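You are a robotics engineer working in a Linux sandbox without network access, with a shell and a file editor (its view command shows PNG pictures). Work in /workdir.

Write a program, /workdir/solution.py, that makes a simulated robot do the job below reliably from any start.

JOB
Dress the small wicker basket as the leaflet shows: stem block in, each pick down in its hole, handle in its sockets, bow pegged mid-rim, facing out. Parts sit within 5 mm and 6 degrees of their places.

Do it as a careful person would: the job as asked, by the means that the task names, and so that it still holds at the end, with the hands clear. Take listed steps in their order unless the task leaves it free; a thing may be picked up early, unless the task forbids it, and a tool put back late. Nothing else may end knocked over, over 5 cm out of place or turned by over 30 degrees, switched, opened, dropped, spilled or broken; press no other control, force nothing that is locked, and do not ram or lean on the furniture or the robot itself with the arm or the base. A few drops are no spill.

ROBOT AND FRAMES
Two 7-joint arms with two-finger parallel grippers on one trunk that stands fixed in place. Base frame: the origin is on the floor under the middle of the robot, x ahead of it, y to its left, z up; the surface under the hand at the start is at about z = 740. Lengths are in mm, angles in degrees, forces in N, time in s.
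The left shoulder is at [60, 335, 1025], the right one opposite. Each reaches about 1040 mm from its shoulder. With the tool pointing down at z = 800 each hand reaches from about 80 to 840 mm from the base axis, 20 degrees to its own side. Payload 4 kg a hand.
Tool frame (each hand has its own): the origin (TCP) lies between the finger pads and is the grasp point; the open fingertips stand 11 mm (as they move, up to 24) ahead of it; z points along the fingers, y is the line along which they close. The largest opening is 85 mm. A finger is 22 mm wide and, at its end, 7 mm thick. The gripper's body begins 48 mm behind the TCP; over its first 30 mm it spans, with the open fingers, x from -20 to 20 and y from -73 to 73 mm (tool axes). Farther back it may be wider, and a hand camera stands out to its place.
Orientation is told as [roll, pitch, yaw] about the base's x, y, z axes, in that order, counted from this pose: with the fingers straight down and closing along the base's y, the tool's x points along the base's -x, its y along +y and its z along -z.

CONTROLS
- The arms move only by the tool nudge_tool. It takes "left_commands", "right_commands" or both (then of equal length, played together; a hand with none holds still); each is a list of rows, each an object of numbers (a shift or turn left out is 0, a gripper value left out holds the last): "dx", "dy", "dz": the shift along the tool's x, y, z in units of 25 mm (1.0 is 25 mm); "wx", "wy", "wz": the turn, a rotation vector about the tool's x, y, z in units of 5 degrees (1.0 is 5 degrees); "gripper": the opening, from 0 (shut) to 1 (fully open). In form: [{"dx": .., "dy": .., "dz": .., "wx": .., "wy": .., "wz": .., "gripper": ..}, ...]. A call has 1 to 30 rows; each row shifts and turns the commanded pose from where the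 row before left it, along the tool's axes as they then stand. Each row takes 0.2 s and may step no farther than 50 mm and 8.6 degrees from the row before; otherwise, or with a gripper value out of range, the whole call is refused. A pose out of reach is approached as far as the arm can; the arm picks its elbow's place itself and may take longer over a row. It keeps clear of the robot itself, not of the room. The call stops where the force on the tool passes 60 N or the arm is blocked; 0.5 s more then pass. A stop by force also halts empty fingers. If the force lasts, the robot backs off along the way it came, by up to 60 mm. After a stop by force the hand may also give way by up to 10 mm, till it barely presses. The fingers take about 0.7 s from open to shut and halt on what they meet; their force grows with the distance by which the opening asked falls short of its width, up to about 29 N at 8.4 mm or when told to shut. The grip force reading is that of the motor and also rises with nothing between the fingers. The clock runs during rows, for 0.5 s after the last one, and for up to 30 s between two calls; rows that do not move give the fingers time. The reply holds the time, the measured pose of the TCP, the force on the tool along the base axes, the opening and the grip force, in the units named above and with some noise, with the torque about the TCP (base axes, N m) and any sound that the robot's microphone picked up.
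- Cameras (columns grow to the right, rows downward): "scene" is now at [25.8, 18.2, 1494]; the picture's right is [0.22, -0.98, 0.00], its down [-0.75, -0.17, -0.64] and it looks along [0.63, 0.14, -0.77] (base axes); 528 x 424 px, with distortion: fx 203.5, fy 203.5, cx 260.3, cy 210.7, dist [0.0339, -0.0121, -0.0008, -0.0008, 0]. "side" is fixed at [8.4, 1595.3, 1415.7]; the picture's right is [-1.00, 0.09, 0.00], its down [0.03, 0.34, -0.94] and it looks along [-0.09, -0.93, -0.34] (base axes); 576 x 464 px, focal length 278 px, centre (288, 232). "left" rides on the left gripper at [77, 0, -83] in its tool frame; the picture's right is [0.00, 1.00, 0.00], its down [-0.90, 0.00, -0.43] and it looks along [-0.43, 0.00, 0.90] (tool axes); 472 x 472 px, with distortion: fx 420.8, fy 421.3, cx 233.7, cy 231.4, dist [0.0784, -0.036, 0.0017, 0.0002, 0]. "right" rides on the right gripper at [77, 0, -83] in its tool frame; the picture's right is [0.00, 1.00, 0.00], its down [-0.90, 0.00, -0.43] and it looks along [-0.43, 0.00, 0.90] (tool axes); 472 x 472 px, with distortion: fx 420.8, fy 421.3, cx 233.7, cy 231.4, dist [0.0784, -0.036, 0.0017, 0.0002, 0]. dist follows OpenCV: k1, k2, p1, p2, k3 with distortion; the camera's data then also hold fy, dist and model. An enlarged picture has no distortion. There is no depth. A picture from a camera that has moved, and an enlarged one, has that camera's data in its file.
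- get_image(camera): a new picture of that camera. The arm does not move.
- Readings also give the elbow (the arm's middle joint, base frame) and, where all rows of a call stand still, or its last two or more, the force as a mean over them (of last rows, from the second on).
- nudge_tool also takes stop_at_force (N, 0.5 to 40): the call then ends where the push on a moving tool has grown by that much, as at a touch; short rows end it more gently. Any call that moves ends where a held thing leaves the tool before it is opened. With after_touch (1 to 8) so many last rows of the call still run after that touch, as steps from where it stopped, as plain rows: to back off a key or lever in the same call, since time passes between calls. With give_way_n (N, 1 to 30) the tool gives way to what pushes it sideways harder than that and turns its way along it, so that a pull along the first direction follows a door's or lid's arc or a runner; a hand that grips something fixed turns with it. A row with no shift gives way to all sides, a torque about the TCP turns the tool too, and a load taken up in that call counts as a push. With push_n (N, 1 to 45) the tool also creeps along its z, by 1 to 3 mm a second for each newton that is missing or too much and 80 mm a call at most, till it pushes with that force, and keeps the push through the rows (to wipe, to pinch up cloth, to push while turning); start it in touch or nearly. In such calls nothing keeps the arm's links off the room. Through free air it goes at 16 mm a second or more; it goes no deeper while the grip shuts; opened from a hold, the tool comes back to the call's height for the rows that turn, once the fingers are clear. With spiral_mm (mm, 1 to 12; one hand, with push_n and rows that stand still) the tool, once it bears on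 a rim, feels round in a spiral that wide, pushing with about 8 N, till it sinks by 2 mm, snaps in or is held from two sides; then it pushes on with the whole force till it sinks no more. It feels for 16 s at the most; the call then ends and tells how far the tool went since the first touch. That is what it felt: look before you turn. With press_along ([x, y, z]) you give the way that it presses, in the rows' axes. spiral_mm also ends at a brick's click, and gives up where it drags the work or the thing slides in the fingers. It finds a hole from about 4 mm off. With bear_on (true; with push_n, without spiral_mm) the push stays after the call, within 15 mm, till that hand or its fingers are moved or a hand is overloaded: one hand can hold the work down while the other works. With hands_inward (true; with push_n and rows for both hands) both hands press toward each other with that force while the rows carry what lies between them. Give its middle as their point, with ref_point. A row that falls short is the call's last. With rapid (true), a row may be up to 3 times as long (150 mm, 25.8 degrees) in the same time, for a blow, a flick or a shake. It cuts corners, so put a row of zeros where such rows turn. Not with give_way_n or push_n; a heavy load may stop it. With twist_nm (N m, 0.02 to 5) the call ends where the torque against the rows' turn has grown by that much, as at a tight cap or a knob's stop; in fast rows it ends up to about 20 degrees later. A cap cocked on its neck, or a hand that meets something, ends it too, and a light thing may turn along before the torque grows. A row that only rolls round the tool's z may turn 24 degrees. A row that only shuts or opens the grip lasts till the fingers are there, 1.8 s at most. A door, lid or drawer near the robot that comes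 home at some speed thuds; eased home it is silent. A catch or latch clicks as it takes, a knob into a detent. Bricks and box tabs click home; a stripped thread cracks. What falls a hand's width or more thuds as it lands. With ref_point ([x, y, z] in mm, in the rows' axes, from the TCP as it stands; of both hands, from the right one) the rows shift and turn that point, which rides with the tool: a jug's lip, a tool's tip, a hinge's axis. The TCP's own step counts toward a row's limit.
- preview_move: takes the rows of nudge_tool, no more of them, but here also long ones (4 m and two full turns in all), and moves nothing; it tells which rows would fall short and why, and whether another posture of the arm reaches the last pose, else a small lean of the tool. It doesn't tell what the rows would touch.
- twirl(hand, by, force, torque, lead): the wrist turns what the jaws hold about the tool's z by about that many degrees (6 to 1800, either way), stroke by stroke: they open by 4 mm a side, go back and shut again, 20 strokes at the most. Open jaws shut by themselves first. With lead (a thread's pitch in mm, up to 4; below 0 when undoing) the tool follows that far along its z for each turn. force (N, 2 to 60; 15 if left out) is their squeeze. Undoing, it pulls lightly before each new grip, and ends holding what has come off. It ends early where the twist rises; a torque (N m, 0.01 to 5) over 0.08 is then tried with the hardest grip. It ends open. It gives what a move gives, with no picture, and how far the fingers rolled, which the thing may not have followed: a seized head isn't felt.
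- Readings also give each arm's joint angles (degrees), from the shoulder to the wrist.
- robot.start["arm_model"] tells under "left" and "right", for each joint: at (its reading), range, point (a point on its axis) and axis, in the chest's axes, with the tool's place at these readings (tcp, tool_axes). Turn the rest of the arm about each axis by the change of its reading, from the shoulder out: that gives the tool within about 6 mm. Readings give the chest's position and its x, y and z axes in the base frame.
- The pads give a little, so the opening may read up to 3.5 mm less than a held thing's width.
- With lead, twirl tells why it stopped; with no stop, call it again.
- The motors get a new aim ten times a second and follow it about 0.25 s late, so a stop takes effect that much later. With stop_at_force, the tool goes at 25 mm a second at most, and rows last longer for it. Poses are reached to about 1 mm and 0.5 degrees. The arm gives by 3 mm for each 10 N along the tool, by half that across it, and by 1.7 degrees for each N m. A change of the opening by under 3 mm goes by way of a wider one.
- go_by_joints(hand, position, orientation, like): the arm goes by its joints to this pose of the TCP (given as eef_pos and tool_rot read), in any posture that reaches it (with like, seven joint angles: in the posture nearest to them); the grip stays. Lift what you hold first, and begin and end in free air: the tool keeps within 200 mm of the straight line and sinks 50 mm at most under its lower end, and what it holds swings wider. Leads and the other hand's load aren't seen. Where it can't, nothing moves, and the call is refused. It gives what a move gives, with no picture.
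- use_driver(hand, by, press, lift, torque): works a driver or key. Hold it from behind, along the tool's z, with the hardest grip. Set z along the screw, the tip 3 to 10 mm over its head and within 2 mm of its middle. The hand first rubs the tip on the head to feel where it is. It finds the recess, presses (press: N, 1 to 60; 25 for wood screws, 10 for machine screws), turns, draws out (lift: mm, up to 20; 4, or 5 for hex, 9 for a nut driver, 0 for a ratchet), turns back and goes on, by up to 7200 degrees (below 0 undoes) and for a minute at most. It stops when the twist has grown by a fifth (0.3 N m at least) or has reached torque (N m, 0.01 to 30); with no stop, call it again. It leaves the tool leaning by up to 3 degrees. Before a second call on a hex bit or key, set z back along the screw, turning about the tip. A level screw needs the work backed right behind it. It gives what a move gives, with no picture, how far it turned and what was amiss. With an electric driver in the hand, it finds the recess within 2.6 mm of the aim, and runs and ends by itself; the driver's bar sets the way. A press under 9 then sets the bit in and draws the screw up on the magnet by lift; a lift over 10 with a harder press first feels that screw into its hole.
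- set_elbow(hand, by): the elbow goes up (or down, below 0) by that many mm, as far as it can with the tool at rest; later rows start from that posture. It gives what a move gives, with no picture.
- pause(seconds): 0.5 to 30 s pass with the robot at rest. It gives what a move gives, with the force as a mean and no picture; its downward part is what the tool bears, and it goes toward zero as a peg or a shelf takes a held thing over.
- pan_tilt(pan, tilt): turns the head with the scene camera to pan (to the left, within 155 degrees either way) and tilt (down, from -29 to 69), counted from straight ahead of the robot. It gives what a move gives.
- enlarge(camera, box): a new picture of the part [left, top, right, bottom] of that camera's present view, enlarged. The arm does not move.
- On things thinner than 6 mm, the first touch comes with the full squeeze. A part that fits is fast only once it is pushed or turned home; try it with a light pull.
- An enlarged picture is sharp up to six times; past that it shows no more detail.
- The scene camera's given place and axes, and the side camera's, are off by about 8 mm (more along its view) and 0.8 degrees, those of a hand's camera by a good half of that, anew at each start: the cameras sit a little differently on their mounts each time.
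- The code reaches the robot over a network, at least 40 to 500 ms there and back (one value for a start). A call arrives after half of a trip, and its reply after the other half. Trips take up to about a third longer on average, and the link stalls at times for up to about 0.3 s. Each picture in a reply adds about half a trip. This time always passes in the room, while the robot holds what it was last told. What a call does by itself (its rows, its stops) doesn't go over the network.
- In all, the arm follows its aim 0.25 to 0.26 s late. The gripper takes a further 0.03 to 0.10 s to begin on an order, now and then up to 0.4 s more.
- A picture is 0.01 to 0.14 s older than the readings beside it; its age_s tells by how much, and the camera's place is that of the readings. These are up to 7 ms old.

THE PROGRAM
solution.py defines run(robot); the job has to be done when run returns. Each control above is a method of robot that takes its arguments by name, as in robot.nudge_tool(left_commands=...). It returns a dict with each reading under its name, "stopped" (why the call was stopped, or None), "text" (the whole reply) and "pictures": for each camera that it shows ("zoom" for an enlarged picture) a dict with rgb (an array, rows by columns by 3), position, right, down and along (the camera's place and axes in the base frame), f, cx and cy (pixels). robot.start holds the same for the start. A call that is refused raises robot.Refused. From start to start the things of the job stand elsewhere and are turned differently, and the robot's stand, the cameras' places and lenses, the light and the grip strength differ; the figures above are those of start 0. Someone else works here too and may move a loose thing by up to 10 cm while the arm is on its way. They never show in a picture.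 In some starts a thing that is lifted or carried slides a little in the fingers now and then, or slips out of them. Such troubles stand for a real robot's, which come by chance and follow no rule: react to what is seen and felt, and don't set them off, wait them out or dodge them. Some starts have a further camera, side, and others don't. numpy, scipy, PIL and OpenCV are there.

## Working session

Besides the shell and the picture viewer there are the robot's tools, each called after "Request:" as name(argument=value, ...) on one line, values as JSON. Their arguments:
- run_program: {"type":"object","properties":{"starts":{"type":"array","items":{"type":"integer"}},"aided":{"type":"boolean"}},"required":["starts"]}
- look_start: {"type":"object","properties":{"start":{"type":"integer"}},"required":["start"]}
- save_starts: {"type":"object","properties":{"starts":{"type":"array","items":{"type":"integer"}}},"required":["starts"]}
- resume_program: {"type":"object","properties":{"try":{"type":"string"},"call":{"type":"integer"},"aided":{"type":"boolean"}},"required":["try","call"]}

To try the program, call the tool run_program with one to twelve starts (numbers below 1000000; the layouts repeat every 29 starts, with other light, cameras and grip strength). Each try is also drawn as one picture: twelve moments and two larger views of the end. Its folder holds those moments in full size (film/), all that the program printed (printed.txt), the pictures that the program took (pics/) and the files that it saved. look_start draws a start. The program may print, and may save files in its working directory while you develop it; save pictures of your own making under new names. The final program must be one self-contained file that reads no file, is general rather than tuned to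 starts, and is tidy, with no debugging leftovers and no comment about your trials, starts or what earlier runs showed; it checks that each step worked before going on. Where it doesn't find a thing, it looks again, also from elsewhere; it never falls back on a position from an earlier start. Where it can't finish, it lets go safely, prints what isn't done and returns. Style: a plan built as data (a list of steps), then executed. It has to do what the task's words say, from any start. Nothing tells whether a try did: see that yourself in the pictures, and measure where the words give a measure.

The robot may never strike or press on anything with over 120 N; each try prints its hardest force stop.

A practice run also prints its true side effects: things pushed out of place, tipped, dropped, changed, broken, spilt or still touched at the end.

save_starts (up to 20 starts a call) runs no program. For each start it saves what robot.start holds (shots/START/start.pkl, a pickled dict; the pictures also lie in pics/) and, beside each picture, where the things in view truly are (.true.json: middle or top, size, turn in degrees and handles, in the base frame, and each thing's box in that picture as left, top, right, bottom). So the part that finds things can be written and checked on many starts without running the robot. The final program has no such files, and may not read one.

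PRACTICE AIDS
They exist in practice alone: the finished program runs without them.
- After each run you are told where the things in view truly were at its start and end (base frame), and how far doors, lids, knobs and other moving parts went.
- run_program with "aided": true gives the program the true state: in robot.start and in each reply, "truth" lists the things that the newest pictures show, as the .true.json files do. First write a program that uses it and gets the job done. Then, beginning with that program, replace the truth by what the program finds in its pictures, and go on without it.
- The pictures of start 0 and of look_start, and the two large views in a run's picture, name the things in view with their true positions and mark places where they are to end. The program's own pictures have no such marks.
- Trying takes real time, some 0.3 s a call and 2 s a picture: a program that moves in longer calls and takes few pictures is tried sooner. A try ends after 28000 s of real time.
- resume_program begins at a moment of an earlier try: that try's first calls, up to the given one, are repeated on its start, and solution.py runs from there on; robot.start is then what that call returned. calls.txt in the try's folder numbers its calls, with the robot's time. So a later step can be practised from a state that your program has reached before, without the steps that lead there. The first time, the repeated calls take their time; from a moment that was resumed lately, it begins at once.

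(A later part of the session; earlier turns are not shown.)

```bash
cd /workdir && wc -l src/*.py && cat src/a_base.py src/b_robot.py
```

```text
  193 src/a_base.py
  201 src/b_robot.py
  139 src/c_parts.py
  257 src/d_vision.py
  177 src/d_vision2.py
  395 src/e_room.py
  728 src/f_job.py
   61 src/g_plan.py
 2151 total
"""Dress the small wicker basket: stem block, twelve picks, handle and bow.

Lengths are in mm and angles in degrees. A pose is a 4 x 4 matrix in the base frame.
"""
import copy
import itertools
from contextlib import suppress
from dataclasses import dataclass, replace
from functools import cache, cached_property

import cv2
import numpy as np
from scipy import ndimage
from scipy.optimize import least_squares
from scipy.spatial import KDTree
from scipy.spatial.distance import cdist
from scipy.spatial.transform import Rotation


def note(*words):
    pass


class Trouble(Exception):
    """A step did not work."""


class OutOfReach(Trouble):
    """A hand cannot get to a pose."""


# ---------------------------------------------------------------- geometry

UP = np.array([0.0, 0.0, 1.0])
TOOL_DOWN = np.diag([-1.0, 1.0, -1.0])


def norm(vectors):
    return np.linalg.norm(vectors, axis=-1)


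def unit(vector):
    return np.asarray(vector, float) / np.linalg.norm(vector)


def wrap(angle, period=360):
    return (angle + period / 2) % period - period / 2


def heading(vector):
    return np.degrees(np.arctan2(vector[1], vector[0]))


def level(angle):
    """The level unit vector with this heading."""
    return np.array([np.cos(np.radians(angle)), np.sin(np.radians(angle)), 0.0])


def spin(vector):
    return Rotation.from_rotvec(vector, degrees=True).as_matrix()


def spin_of(matrix):
    return Rotation.from_matrix(matrix).as_rotvec(degrees=True)


def pose_of(place, axes=np.eye(3)):
    pose = np.eye(4)
    pose[:3, :3], pose[:3, 3] = axes, place
    return pose


def standing(x, y, z, yaw):
    """The pose of an upright thing."""
    return pose_of([x, y, z], spin(UP * yaw))


def yaw_of(pose):
    return heading(pose[:3, 0])


def inverse(pose):
    return np.linalg.inv(pose)


def placed(pose, points):
    return np.asarray(points, float) @ pose[:3, :3].T + pose[:3, 3]


def shifted(pose, shift):
    return pose_of(pose[:3, 3] + shift, pose[:3, :3])


def turned(point, turn):
    """The pose that turns about a point by a rotation vector."""
    return pose_of(point - spin(turn) @ point, spin(turn))


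def turn_between(first, second):
    return spin_of(first[:3, :3].T @ second[:3, :3])


def tilt_of(pose):
    return np.degrees(np.arccos(np.clip(pose[2, 2], -1, 1)))


def between(first, second, share):
    return pose_of(first[:3, 3] * (1 - share) + second[:3, 3] * share,
                   first[:3, :3] @ spin(turn_between(first, second) * share))


def leaning(toward, tilt):
    """Tool axes: fingers down but swung toward a heading, the hand's camera on that side."""
    swing = Rotation.from_euler("ZY", [toward, -tilt], degrees=True)
    return swing.as_matrix() @ np.diag([1.0, -1.0, -1.0])


def grid(first, second):
    """All pairs of two ranges, as an array of rows by columns by 2."""
    return np.stack(np.meshgrid(first, second, indexing="ij"), -1)


def at_height(points, z):
    points = np.asarray(points, float)
    return np.concatenate([points[..., :2], np.full(points.shape[:-1] + (1,), z, float)], -1)


# ---------------------------------------------------------------- pictures

class View:
    """A picture with its camera; `mount` corrects the camera's given place and axes."""

    def __init__(self, picture, mount=np.zeros(6)):
        self.picture = picture
        self.rgb = np.ascontiguousarray(picture["rgb"][..., :3])
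        given = np.array([picture[key] for key in ("right", "down", "along")], float).T
        left, _, right = np.linalg.svd(given)
        given = left @ right
        self.place = np.asarray(picture["position"], float) + given @ mount[:3]
        self.axes = given @ spin(mount[3:])
        self.focal = np.array([picture["f"], picture.get("fy", picture["f"])], float)
        self.middle = np.array([picture["cx"], picture["cy"]], float)
        self.size = np.array(self.rgb.shape[1::-1])
        self.lens = picture.get("dist")

    @cached_property
    def cast(self):
        """The warmth of the coolest stretch of the picture, which is the table's paint."""
        coarse = self.rgb[::6, ::6].reshape(-1, 3) + 4.0
        coarse = coarse[coarse.max(1) >= np.percentile(coarse.max(1), 30)]
        return np.percentile(np.log(coarse[:, 0] / coarse[:, 2]), 10)

    def within(self, pose):
        """The same view, with its camera told in the frame of this pose."""
        view = copy.copy(self)
        view.place, view.axes = placed(inverse(pose), self.place), pose[:3, :3].T @ self.axes
        return view

    def project(self, points):
        local = (np.asarray(points, float) - self.place) @ self.axes
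        depth = np.maximum(local[..., 2], 1.0)
        x, y = local[..., 0] / depth, local[..., 1] / depth
        if self.lens is not None:
            k1, k2, p1, p2, k3 = self.lens
            rr = np.minimum(x * x + y * y, 3.0)
            gain = 1 + rr * (k1 + rr * (k2 + rr * k3))
            x, y = (x * gain + 2 * p1 * x * y + p2 * (rr + 2 * x * x),
                    y * gain + 2 * p2 * x * y + p1 * (rr + 2 * y * y))
        return np.stack([x, y], -1) * self.focal + self.middle

    def shows(self, points, border=3):
        pixels = self.project(points)
        return np.all((pixels > border) & (pixels < self.size - 1 - border), -1)

    def colours(self, points):
        """The colours seen at an array of points."""
        pixels = self.project(points)
        image = self.rgb.astype(np.float32)
        return np.stack([ndimage.map_coordinates(image[..., channel], [pixels[..., 1], pixels[..., 0]],
                                                 order=1, mode="nearest")
                         for channel in range(3)], -1)

    def tones_of(self, colours):
        """Warmth (0 on the table's paint, 0.8 on wood), greenness and lightness."""
        red, green, blue = np.moveaxis(np.log(colours + 4), -1, 0)
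        return np.stack([red - blue - self.cast, green - (red + blue) / 2, (red + green + blue) / 3], -1)

    def tones(self, points):
        return self.tones_of(self.colours(points))

    def wood(self, points):
        """From 0 where the table or something grey is seen to 1 where wood or wicker is."""
        return np.clip((self.tones(points)[..., 0] - 0.3) / 0.35, 0, 1)


# ---------------------------------------------------------------- the robot

UPPER_ARM, FOREARM, HAND_LENGTH = 421.0, 314.0, 310.0
FULL_OPENING = 85.0
CAMERA_PLACE = np.array([77.0, 0.0, -83.0])
CAMERA_ALONG = np.array([-0.4292, 0.0, 0.9032])
CAMERA_DOWN_TILT = 25
EASY_POSTURE = [0, 10, 0, 80, 0, 90, 0]


class Rig:
    """The robot, its newest readings and what is known of its cameras' mounts."""

    def __init__(self, robot):
        self.robot = robot
        self.reading = dict(robot.start)
        self.scene_frame = robot.start["pictures"]["scene"]
        self.arms = [Arm(self, "left", 1), Arm(self, "right", -1)]

    def call(self, control, **arguments):
        try:
            reply = getattr(self.robot, control)(**arguments)
        except self.robot.Refused as refusal:
            raise Trouble(f"{control} was refused: {refusal}") from refusal
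        self.reading.update(reply)
        return reply

    def picture(self, camera, box=None):
        if box is None:
            return self.call("get_image", camera=camera)["pictures"][camera]
        return self.call("enlarge", camera=camera, box=box)["pictures"]["zoom"]

    def scene_view(self, points, mount=np.zeros(6)):
        """The head camera's picture, enlarged round these points."""
        whole = View(self.scene_frame, mount)
        pixels = whole.project(np.reshape(points, (-1, 3)))
        low, high = pixels.min(0), pixels.max(0)
        half = whole.size * np.clip(np.max((high - low + 4) / whole.size), 1 / 6, 1) / 2
        middle = np.clip((low + high) / 2, half, whole.size - half)
        box = [int(round(edge)) for edge in (*(middle - half), *(middle + half))]
        return View(self.picture("scene", box), mount)


class Arm:
    def __init__(self, rig, name, side):
        self.rig, self.name, self.side = rig, name, side
        self.shoulder = np.array([60.0, 335.0 * side, 1025.0])
        self.rest = pose_of([340, 500 * side, 1150], leaning(0, 10))
        self.mount = np.zeros(6)
        self.scene_mount = np.zeros(6)
        self.aim = self.pose
        self.unreached = []
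        self.opening = FULL_OPENING
        self.held = None
        self.hold = None
        self.held_width = 0.0

    def read(self, key):
        return np.array(self.rig.reading[f"{self.name}_{key}"], float)

    @property
    def pose(self):
        turn = Rotation.from_euler("xyz", self.read("tool_rot"), degrees=True)
        return pose_of(self.read("eef_pos"), turn.as_matrix() @ TOOL_DOWN)

    @property
    def width(self):
        return float(self.read("gripper_width"))

    @property
    def twisted(self):
        """Whether the shoulder or the wrist has flipped, so that the joints are near their stops."""
        angles = self.read("joint angles")
        return np.abs(angles[[0, 2, 4]]).max() > (130 if self.held else 85) or angles[5] < 0

    def wrist_and_elbow(self, pose):
        """Their places from the shoulder for a pose, with the elbow at its highest."""
        wrist = pose[:3, 3] - HAND_LENGTH * pose[:3, 2] - self.shoulder
        along, distance = unit(wrist), np.clip(norm(wrist), 250, 730)
        foot = (UPPER_ARM ** 2 - FOREARM ** 2 + distance ** 2) / (2 * distance)
        return wrist, along * foot + unit(UP - along * along[2]) * np.sqrt(UPPER_ARM ** 2 - foot ** 2)

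    def reach(self, pose):
        """How far inside the arm's easy range a pose lies, roughly in mm."""
        for other in self.unreached:
            if norm(other[:3, 3] - pose[:3, 3]) < 25 and norm(turn_between(other, pose)) < 12:
                return -30
        wrist, elbow = self.wrist_and_elbow(pose)
        forearm = unit(wrist - elbow) @ pose[:3, :3]
        bend, roll = np.degrees(np.arccos(forearm[2])), abs(heading(forearm))
        return min(720 - norm(wrist), norm(wrist) - 290, 5 * (112 - bend), 5 * (bend - 20), 1.2 * (160 - roll))

    def lift_elbow(self):
        sag = self.shoulder + self.wrist_and_elbow(self.pose)[1] - self.read("elbow")
        if norm(sag) > 60 and sag[2] > 5:
            with suppress(Trouble):
                self.rig.call("set_elbow", hand=self.name, by=float(sag[2]) + 5)
                self.aim = self.pose

    def rows(self, path, step, turn):
        rows, last = [], self.aim
        for pose in path:
            shift, swing = pose[:3, 3] - last[:3, 3], turn_between(last, pose)
            count = int(np.ceil(max(norm(shift) / step, norm(swing[:2]) / turn, norm(swing) / 8.4, 1)))
            for index in range(count):
                axes = last[:3, :3] @ spin(swing * index / count)
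                values = np.r_[shift @ axes / 25, swing / 5] / count
                rows.append(dict(zip(("dx", "dy", "dz", "wx", "wy", "wz"), np.round(values, 4).tolist())))
            last = pose
        return rows

    def send(self, rows, **options):
        """Plays rows and tells why they were stopped, if they were."""
        for first in range(0, len(rows), 30):
            stop = self.rig.call("nudge_tool", **{f"{self.name}_commands": rows[first:first + 30]},
                                 **options)["stopped"]
            if stop:
                self.aim = self.pose
                self.check_hold(stop)
                return stop
        return None

    def check_hold(self, stop=None):
        if self.held and ("left the" in (stop or "") or self.width < min(0.4 * self.held_width, 3.0)):
            thing, self.held = self.held, None
            thing.pose, thing.lost = self.pose @ self.hold, True
            note("SLIP", stop, self.width, self.pose[:3, 3], thing.pose[:3, 3])
            raise Trouble(f"the {thing.kind} left the fingers")

    def move(self, *path, step=45, turn=8):
        """Moves through free air."""
        stop = self.send(self.rows(path, step, turn))
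        if stop:
            raise Trouble(f"the {self.name} hand did not arrive: {stop}")
        self.aim = path[-1]
        self.check_hold()
        if norm(self.pose[:3, 3] - self.aim[:3, 3]) > 15 or norm(turn_between(self.pose, self.aim)) > 8:
            self.unreached += [] if self.twisted else [self.aim]
            self.aim = self.pose
            raise OutOfReach(f"the {self.name} hand fell short")

    def wait(self, rows=1):
        self.send([{"dx": 0.0}] * rows)

    def feel(self, goal, force, step=5):
        """Moves slowly toward a pose and tells whether a touch ended the move."""
        if self.send(self.rows([goal], step, 2), stop_at_force=force):
            return True
        self.aim = goal
        self.check_hold()
        return False

    def load(self):
        """The weight that the tool bears, in N."""
        self.wait(3)
        return -self.read("wrist_force")[2]

    def probe(self, sway):
        """Sways the hand to both sides; gives the torque (N m) with which its load is held from below."""
        middle, torques = self.aim, []
        for sign in (1, -1):
            self.move(shifted(middle, sway * sign))
            torques.append(self.read("moment") @ np.cross(UP, unit(sway)))
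        self.move(middle)
        note("probe", np.array(torques) * 100)
        return abs(torques[0] - torques[1])

    def joints_to(self, pose, posture):
        angles = Rotation.from_matrix(pose[:3, :3] @ TOOL_DOWN).as_euler("xyz", degrees=True)
        stop = self.rig.call("go_by_joints", hand=self.name, position=pose[:3, 3].tolist(),
                             orientation=angles.tolist(), like=list(posture))["stopped"]
        self.aim = self.pose if stop else pose
        self.check_hold(stop)
        if stop:
            raise Trouble(f"the {self.name} hand did not arrive: {stop}")

    def settle(self, pose, points=np.zeros(3), tolerance=0.6):
        """Takes up a near pose exactly, judged by points that ride with the tool."""
        aim = pose
        for _ in range(3):
            self.joints_to(aim, self.read("joint angles").tolist())
            errors = np.atleast_2d(placed(pose, points) - placed(self.pose, points))
            if norm(errors[:, :2]).max() < tolerance:
                return
            aim = shifted(aim, 0.6 * errors.mean(0))

    def grip(self, opening):
        self.opening = float(np.clip(opening, 0, FULL_OPENING))
        self.send([{"gripper": self.opening / FULL_OPENING}])
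        return self.width

    def view(self):
        self.wait()
        return View(self.rig.picture(self.name), self.mount)


def viewing(point, distance, axes):
    """The tool pose at which the hand's camera looks at a point."""
    return pose_of(point - axes @ (CAMERA_PLACE + CAMERA_ALONG * distance), axes)
```

```bash
cd /workdir && cat src/e_room.py
```

```text
# ---------------------------------------------------------------- keeping clear

def fingertip(opening):
    """How far the fingertips stand ahead of the TCP."""
    return np.interp(opening, [35, 56, 70, 85], [24, 20, 16, 11])


@cache
def hand_boxes(opening):
    """The hand as boxes in the tool frame: their middles and half sizes."""
    inner, tip = opening / 2, fingertip(opening)
    finger = [(-11, 11, inner, inner + 6.5, tip - 7, tip), (-11, 11, inner, inner + 13, tip - 39, tip - 7),
              (-20, 20, inner, inner + 32, tip - 70, tip - 41)]
    spans = finger + [(x0, x1, -y1, -y0, z0, z1) for x0, x1, y0, y1, z0, z1 in finger] + [
        (-20, 20, -68, 68, -95, -48), (-38, 38, -38, 38, -130, -95), (-55, -30, -20, 20, -125, -80),
        (35, 100, -15, 15, -118, -80), (-45, 82, -52, 52, -165, -130), (-46, 46, -46, 46, -350, -165)]
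    spans = np.reshape(spans, (-1, 3, 2))
    return spans.mean(2), (spans[..., 1] - spans[..., 0]) / 2


def table_gap(pose, opening):
    middles, halves = hand_boxes(opening)
    return (pose[2, 3] + middles @ pose[2, :3] - halves @ np.abs(pose[2, :3])).min() - TABLE


def hand_gap(pose, opening, obstacles):
    """The least distance from the hand to some balls."""
    middles, halves = hand_boxes(opening)
    local = (obstacles[:, :3] - pose[:3, 3]) @ pose[:3, :3]
    near = (np.abs(local[:, 0]) < 135) & (np.abs(local[:, 1]) < 105) & (local[:, 2] < 62)
    beyond = np.abs(local[near, None] - middles) - halves
    return (norm(beyond.clip(0)) + beyond.max(2).clip(max=0) - obstacles[near, 3:]).min(initial=20)


def ball_gap(first, second):
    low, high = first[:, :3].min(0) - 55, first[:, :3].max(0) + 55
    second = second[np.all((second[:, :3] > low) & (second[:, :3] < high), 1)]
    return (cdist(first[:, :3], second[:, :3]) - first[:, 3:] - second[:, 3]).min(initial=20)


def gap_at(arm, pose, obstacles):
    """The least distance from the hand, and what it holds, to the obstacles and the table."""
    opening = round(arm.width)
    gap = min(hand_gap(pose, opening, obstacles), table_gap(pose, opening))
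    if arm.held is None:
        return gap
    load = arm.held.balls(pose @ arm.hold)
    return min(gap, ball_gap(load, obstacles), lowest(load) - TABLE)


def poses_along(path, pitch=12):
    for first, second in zip(path, path[1:]):
        count = int((norm(second[:3, 3] - first[:3, 3]) + 2.5 * norm(turn_between(first, second))) / pitch) + 1
        for share in np.arange(1, count + 1) / count:
            yield between(first, second, share)


def detours(arm, start, goal):
    """Ways from one pose to another, as lists of poses, the shortest first."""
    middle = between(start, goal, 0.5)
    facing = heading(middle[:3, 3] - arm.shoulder)
    middles = [middle] + [pose_of(middle[:3, 3], leaning(facing, tilt)) for tilt in (20, 0, 40)]
    asides = [np.zeros(3)] + [level(angle) * size for size in (60, 130) for angle in range(0, 360, 45)]
    options = [(0, [goal])]
    for rise, aside, (rank, middle) in itertools.product((0, 35, 70, 120, 180), asides, enumerate(middles)):
        top = max(start[2, 3], goal[2, 3]) + rise
        path = [shifted(pose, UP * (top - pose[2, 3])) for pose in (start, shifted(middle, aside), goal)]
        cost = 1 + rise + norm(aside) + 90 * min(rank, 1) + rank
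        options += [(cost, path + [goal]), (cost + 60, [path[0], path[1], goal]),
                    (cost + 60, path[1:] + [goal]), (cost + 100, [path[1], goal])]
    return [path for _, path in sorted(options, key=lambda option: option[0])]


def route(arm, goal, obstacles):
    """Waypoints to a pose that keep the hand and its load clear and in reach."""
    start = arm.aim
    ends = [(pose[:3, 3], gap_at(arm, pose, obstacles)) for pose in (start, goal)]

    @cache
    def passable(leg, margin, slope, least_reach):
        poses = list(poses_along(np.frombuffer(leg).reshape(2, 4, 4)))
        return all(arm.reach(pose) >= least_reach for pose in poses[::-2]) and all(
            gap_at(arm, pose, obstacles)
            >= min(margin, *(gap - 1.5 + slope * norm(pose[:3, 3] - place) for place, gap in ends))
            for pose in poses)

    paths = detours(arm, start, goal)
    for margin, slope, least_reach in ((14, 0.12, 8), (7, 0.03, -8), (3, -0.03, -12)):
        least_reach = min(least_reach, arm.reach(start) - 3, arm.reach(goal) - 3)
        for path in paths:
            if min(map(arm.reach, path)) >= least_reach and all(
                    passable(np.array(leg).tobytes(), margin, slope, least_reach)
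                    for leg in zip([start] + path, path)):
                return path
        note("route loosened")
    raise OutOfReach(f"no free way for the {arm.name} hand")


def aloft(arm, pose):
    """The pose raised high over the things, and drawn in as far as the arm needs for that."""
    pose = shifted(pose, UP * max(0, (1190 if arm.held else 1130) - pose[2, 3]))
    inward = unit(at_height(arm.shoulder - pose[:3, 3], 0))
    return max((shifted(pose, inward * distance) for distance in (0, 40, -40, 80, -80, 130)),
               key=lambda option: min(arm.reach(option), 15))


def way_out(thing, obstacles):
    """The direction in which a thing is best drawn out from among the others."""
    axis = thing.pose[:3, 2]
    ways = [UP] + [way for way in (unit(UP + axis), axis) if way[2] > 0.3 and tilt_of(thing.pose) > 5]
    return max(ways, key=lambda way: sum(
        min(3, ball_gap(thing.balls(shifted(thing.pose, way * distance)), obstacles))
        for distance in range(5, 70, 8)))


# ---------------------------------------------------------------- choosing poses

@dataclass(eq=False)
class Pinch:
    """A way to hold a thing, in the thing's frame. A `straight` one is entered along the fingers."""
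    tool: np.ndarray
    point: np.ndarray
    width: float
    cost: float
    room: float = 16
    straight: bool = False


@dataclass(eq=False)
class Move:
    """A thing's way in one hand to a seat on a base, or without a base to a place on the table.

    `drop` is the height over the seat at which it is let go; the hand comes and leaves by `ways`.
    """
    arm: Arm
    thing: Thing
    pinch: Pinch
    base: Thing
    seat: np.ndarray
    drop: float
    ways: tuple
    misses: int = 0

    @property
    def goal(self):
        return self.base.pose @ self.seat if self.base else self.seat


# The height and width that are pinched, how far ahead of the TCP, and the hand's headings.
ALL_ROUND = tuple(range(-100, 101, 10))
GRIPS = {
    "block": (42, 56, 14, (-90, 90)), "handle": (HANDLE_TOP, 14, 10, (0, 180)),
    "bow": (KNOB, 17, 16, range(-40, 41, 10)),
    "willow": (180, 40, 12, ALL_ROUND), "eucalyptus": (149, 36, 14, ALL_ROUND),
    "berry": (138, 33, 15, ALL_ROUND), "cotton": (132, 33, 15, ALL_ROUND), "star": (151, 38, 15, (0, 180)),
}
DROPS = {"block": range(20, 46, 2), "handle": (0,), "bow": (0,), **dict.fromkeys(LENGTHS, range(0, 25, 3))}


def ahead_for(depth, tilt):
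    """How far ahead of the TCP a point lies when tilted fingers reach this deep past it."""
    return fingertip(0) - (depth - 11 * np.sin(np.radians(abs(tilt)))) / np.cos(np.radians(tilt))


@cache
def upright_pinches(kind):
    height, width, ahead, headings = GRIPS[kind]
    sways = range(-40, 41, 10) if kind == "handle" else (0,)
    pinches = []
    for toward, tilt, sway in itertools.product(headings, range(0, 51, 5), sways):
        axes = spin(level(toward) * sway) @ leaning(toward, tilt)
        cost = 0.05 * abs(tilt - 10) + 0.15 * abs(sway)
        if kind == "bow":
            ahead, cost = ahead_for(12 if abs(toward) <= 10 else 9, tilt), cost + 0.03 * abs(toward)
        pinches.append(Pinch(pose_of(UP * height - axes[:, 2] * ahead, axes), UP * height, width, cost,
                             10 if kind == "block" else 16))
    return pinches


@cache
def fallen_pinches(kind):
    """Pinches from all sides, on a pick's head or on its stem."""
    height, width, ahead, _ = GRIPS[kind]
    pinches = []
    for toward, side in itertools.product(range(0, 360, 15), (1, -1)):
        across = {0: width, 90: TWINE}.get(toward % 180) if kind == "star" else width
        for tilt, room in itertools.product(range(0, 131, 10), (20, 10)) if across else ():
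            axes = leaning(toward, tilt * side)
            pinches.append(Pinch(pose_of(UP * height - axes[:, 2] * ahead, axes), UP * height, across,
                                 9 - room / 5, room))
        for up, tilt, depth in itertools.product(range(15, height - 20, 10), range(40, 141, 10), (12, 7, 3.5)):
            axes = leaning(toward, tilt * side)
            tool = pose_of(UP * up - axes[:, 2] * ahead_for(depth, 90 - tilt), axes)
            if hand_gap(tool, TWINE, HEADS[kind]) > 5:
                pinches.append(Pinch(tool, UP * up, TWINE, 4 - depth / 3 + 0.03 * (height - up), 16, True))
    return pinches


def pinches_for(thing):
    """The pinches from above on a thing that has fallen; steep ones and those not yet tried cost less."""
    pinches = fallen_pinches(thing.kind)
    tools = thing.pose @ np.array([pinch.tool for pinch in pinches])
    costs = 0.1 * (np.degrees(np.arccos(-tools[:, 2, 2].clip(-1, 1))) - 25).clip(0)
    for foiled in thing.foiled:
        costs += 10 * np.exp(-(norm(tools[:, :3, 3] - foiled[:3, 3]) / 30) ** 2
                             - (norm(tools[:, :3, 2] - foiled[:3, 2]) / 0.6) ** 2)
    return [replace(pinch, cost=pinch.cost + cost)
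            for pinch, tool, cost in zip(pinches, tools, costs) if tool[2, 2] < -0.45]


def hand_way(pose, opening, straight, obstacles):
    """The gap that the hand keeps on its better way to or from a pose, and that way."""
    ways = [-pose[:3, 2]] if straight else [UP, -pose[:3, 2]]
    gaps = []
    for way in ways:
        gaps.append(min(hand_gap(shifted(pose, way * distance), opening, obstacles)
                        for distance in (0, 15, 35, 60)))
        if gaps[-1] > 3:
            break
    return max(gaps), ways[np.argmax(gaps)]


def ending(arms, tool, pinch, drops, obstacles):
    """How a pinch can end at a tool pose: (score, each arm's reach, drop, the way out), or None."""
    if tool[2, 2] > -0.3:
        return None
    reaches = [min(60, *(arm.reach(shifted(tool, UP * rise)) for rise in (0, 60, 115))) for arm in arms]
    if max(reaches) < 0 or hand_gap(shifted(tool, UP * max(drops)), pinch.width + 6, obstacles) < -1:
        return None
    options = []
    for drop in drops:
        pose = shifted(tool, UP * drop)
        gap = min(table_gap(pose, pinch.width), hand_gap(pose, pinch.width, obstacles),
                  hand_gap(pose, pinch.width + 6, obstacles))
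        if gap > -1:
            free, way = hand_way(pose, pinch.width + 6, pinch.straight, obstacles)
            gap = min(gap, free, hand_gap(shifted(pose, UP * 25), pinch.width, obstacles))
        if gap > -1:
            options.append((1.5 * min(gap, 3) - 0.4 * drop - 0.1 * max(0, 130 - tilt_of(tool)),
                            reaches, drop, way))
        if gap > 3:
            break
    return max(options, key=lambda option: option[0], default=None)


def plan_move(arms, thing, pinches, base, seats, obstacles):
    """The best way to take a thing so that it can go to one of the seats, or None."""
    best, best_score, endings = None, -np.inf, {}
    for pinch in sorted(pinches, key=lambda pinch: pinch.cost):
        start, opening = thing.pose @ pinch.tool, pinch.width + pinch.room
        if 16.7 - pinch.cost < best_score or table_gap(start, pinch.width) < 0.3:
            continue
        reaches = [min(arm.reach(start), arm.reach(shifted(start, UP * 70))) for arm in arms]
        if max(reaches) < 0 or hand_gap(start, opening, obstacles) < 0.5:
            continue
        gap, way = hand_way(start, opening, pinch.straight, obstacles)
        if gap < 0.5:
            continue
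        for seat in seats:
            tool = (base.pose @ seat if base else seat) @ pinch.tool
            key = (pinch.width, (tool.round(2) + 0.0).tobytes())
            if key not in endings:
                endings[key] = ending(arms, tool, pinch, DROPS[thing.kind], obstacles)
            if endings[key]:
                score, there, drop, way_back = endings[key]
                both = np.minimum(reaches, there)
                score += 0.5 * min(gap, 10) + 0.12 * both.max() - pinch.cost
                if both.max() >= 0 and score > best_score:
                    best = Move(arms[both.argmax()], thing, pinch, base, seat, drop, (way, way_back))
                    best_score = score
    return best


def replan(move, rolls, obstacles):
    """Fits a move's ending to the way the thing really lies in the hand; tells whether there is one."""
    options = []
    for roll in rolls:
        seat = move.seat @ standing(0, 0, 0, roll)
        end = ending([move.arm], move.base.pose @ seat @ inverse(move.arm.hold), move.pinch,
                     DROPS[move.thing.kind], obstacles)
        if end:
            score, (reach,), drop, way = end
            options.append((score + 0.12 * min(reach, 30) - 0.15 * abs(roll), seat, drop, (move.ways[0], way)))
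    if options:
        _, move.seat, move.drop, move.ways = max(options, key=lambda option: option[0])
    return bool(options)


def plan_look(arm, point, distance, toward, lean, obstacles):
    """A pose from which the hand's camera looks at a point: straight down, turned by the vector `lean`."""
    wanted, options = spin(lean) @ -UP, []
    for share, swing, tip in itertools.product((1, 0.7, 0.4, 0) if any(lean) else (0,),
                                               range(-90, 91, 15), range(-40, 41, 10)):
        axes = spin(np.multiply(lean, share)) @ leaning(toward + swing, CAMERA_DOWN_TILT + tip)
        off = np.degrees(np.arccos(np.clip(axes @ CAMERA_ALONG @ wanted, -1, 1)))
        options += [(abs(swing) / 3 + 2.5 * off + abs(extra) / 3, axes, extra) for extra in (0, 40, -30, 90, 140)]
    for _, axes, extra in sorted(options, key=lambda option: option[0]):
        pose = viewing(point, distance + extra, axes)
        if arm.reach(pose) > 20 and gap_at(arm, pose, obstacles) > 15:
            return pose
    raise OutOfReach(f"the {arm.name} camera cannot be brought over {np.round(point)}")


def fingertip_at(point, axes):
    """The tool pose at which the middle of the shut fingers' end is at a point."""
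    return pose_of(point - axes[:, 2] * fingertip(0), axes)


def plan_touch(arm, point, obstacles):
    """A pose at which the shut fingers' end lies on a point."""
    options = []
    for toward, tilt in itertools.product(range(-90, 91, 15), range(0, 46, 5)):
        axes = leaning(toward, tilt)
        pose = fingertip_at(point + axes[:, 0] * min(tilt, 7), axes)
        reach = min(arm.reach(shifted(pose, UP * rise)) for rise in (0, 70))
        gap = min(hand_gap(shifted(pose, UP * rise), 0, obstacles) for rise in (-4, 25))
        turn = norm(turn_between(arm.aim, pose))
        if reach > 0 and gap > 0:
            options.append((min(gap, 8) + 0.1 * min(reach, 30) - 0.15 * tilt - 0.02 * turn, pose))
    if not options:
        raise OutOfReach(f"the fingers cannot be brought to {np.round(point)}")
    return max(options, key=lambda option: option[0])[1]


def plan_hook(arm, block, obstacles):
    """A pose at which the shut fingers reach just behind the block's back edge."""
    options = []
    for along, tilt in itertools.product(range(-100, 101, 25), range(0, 41, 10)):
        axes = leaning(0, tilt)
        edge = [BLOCK[0] / 2 + 2.5 + tilt / 7, along, BLOCK[2] - 8]
        pose = block.pose @ fingertip_at(edge + axes[:, 0] * 11, axes)
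        gap = min(hand_gap(shifted(pose, UP * rise), 0, obstacles) for rise in (0, 20, 45))
        options.append((min(gap, 3) + 0.3 * min(arm.reach(pose), 10) - 0.04 * abs(along), pose))
    return max(options, key=lambda option: option[0])[1]


def plan_poke(arm, bow, obstacles):
    """A pose at which the shut fingers' front edge lies on the outer leg of the bow's peg."""
    options = []
    for tilt in range(20, 46, 5):
        axes = leaning(0, tilt)
        pose = bow @ fingertip_at(PEG_LEG - axes[:, 0] * 11, axes)
        options.append((min(hand_gap(pose, 0, obstacles), 4) + 0.3 * min(arm.reach(pose), 20)
                        - 0.05 * abs(tilt - 30), pose))
    return max(options, key=lambda option: option[0])[1]


def showings(held, rod, spots, backdrop):
    """Poses of a held thing, with their costs, at which its rod is seen before the bare table.

    A pick is held low and leans along the table rather than toward its edge.
    """
    leans = [(6, np.zeros(3))]
    if held.kind in LENGTHS:
        leans += [(0, level(toward + 90) * lean) for toward in (-90, -60, 60, 90) for lean in (25, 50, 80)]
    for (spot_cost, spot), (lean_cost, lean) in itertools.product(spots, leans):
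        sight = unit(backdrop.place - spot)
        pose = pose_of(spot - spin(lean) @ rod.mean(0), spin(lean))
        pose = shifted(pose, sight * (TABLE + 27 - lowest(held.balls(pose))) / sight[2])
        side = np.cross(pose[:3, 2], sight)
        around = placed(pose, rod)[:, None] + unit(side) * np.arange(-20, 21, 4)[:, None]
        if norm(side) > 0.5 and backdrop.shows(around).all() and backdrop.wood(around).mean() < 0.06:
            yield spot_cost + lean_cost, pose


def plan_showing(arm, tip, length, spots, backdrop, obstacles):
    """Three poses of the hand that show a held rod to the head camera from different sides."""
    rod, sides = tip + UP * np.linspace(-12, length, 6)[:, None], {}
    for base_cost, showing in showings(arm.held, rod, spots, backdrop):
        ends = placed(showing, rod[[1, -1]])
        sights = balls(ends[:, None] + unit(backdrop.place - ends[0]) * np.arange(20, 420, 15)[:, None], 0)
        facing = heading(placed(inverse(showing), backdrop.place) - tip)
        for side in range(0, 360, 15):
            pose = showing @ turned(tip, UP * (facing - side)) @ inverse(arm.hold)
            if pose[2, 2] > -0.4 or (reach := arm.reach(pose)) < 35:
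                continue
            cost = (base_cost + 0.1 * max(0, 150 - tilt_of(pose)) - 0.1 * min(reach, 80)
                    + 0.02 * (norm(turn_between(arm.aim, pose)) + norm(pose[:3, 3] - arm.aim[:3, 3])))
            if (cost < sides.get(side, (np.inf,))[0] and hand_gap(pose, round(arm.width), sights) > 6
                    and gap_at(arm, pose, obstacles) > 12):
                sides[side] = (cost, pose)

    def price(three):
        lines = np.array([level(side)[:2] for side in three])
        poses = [sides[side][1] for side in three]
        return (12 / np.sqrt(np.linalg.eigvalsh(lines.T @ lines)[0] + 1e-6) + sum(sides[side][0] for side in three) / 3
                + 0.02 * sum(norm(turn_between(*pair)) for pair in zip(poses, poses[1:])))

    if len(sides) < 3:
        raise OutOfReach(f"the {arm.held.kind} cannot be shown to the head camera")
    poses = [sides[side][1] for side in min(itertools.combinations(sides, 3), key=price)]
    return min(itertools.permutations(poses),
               key=lambda path: sum(norm(turn_between(*pair)) for pair in zip((arm.aim,) + path, path)))
```

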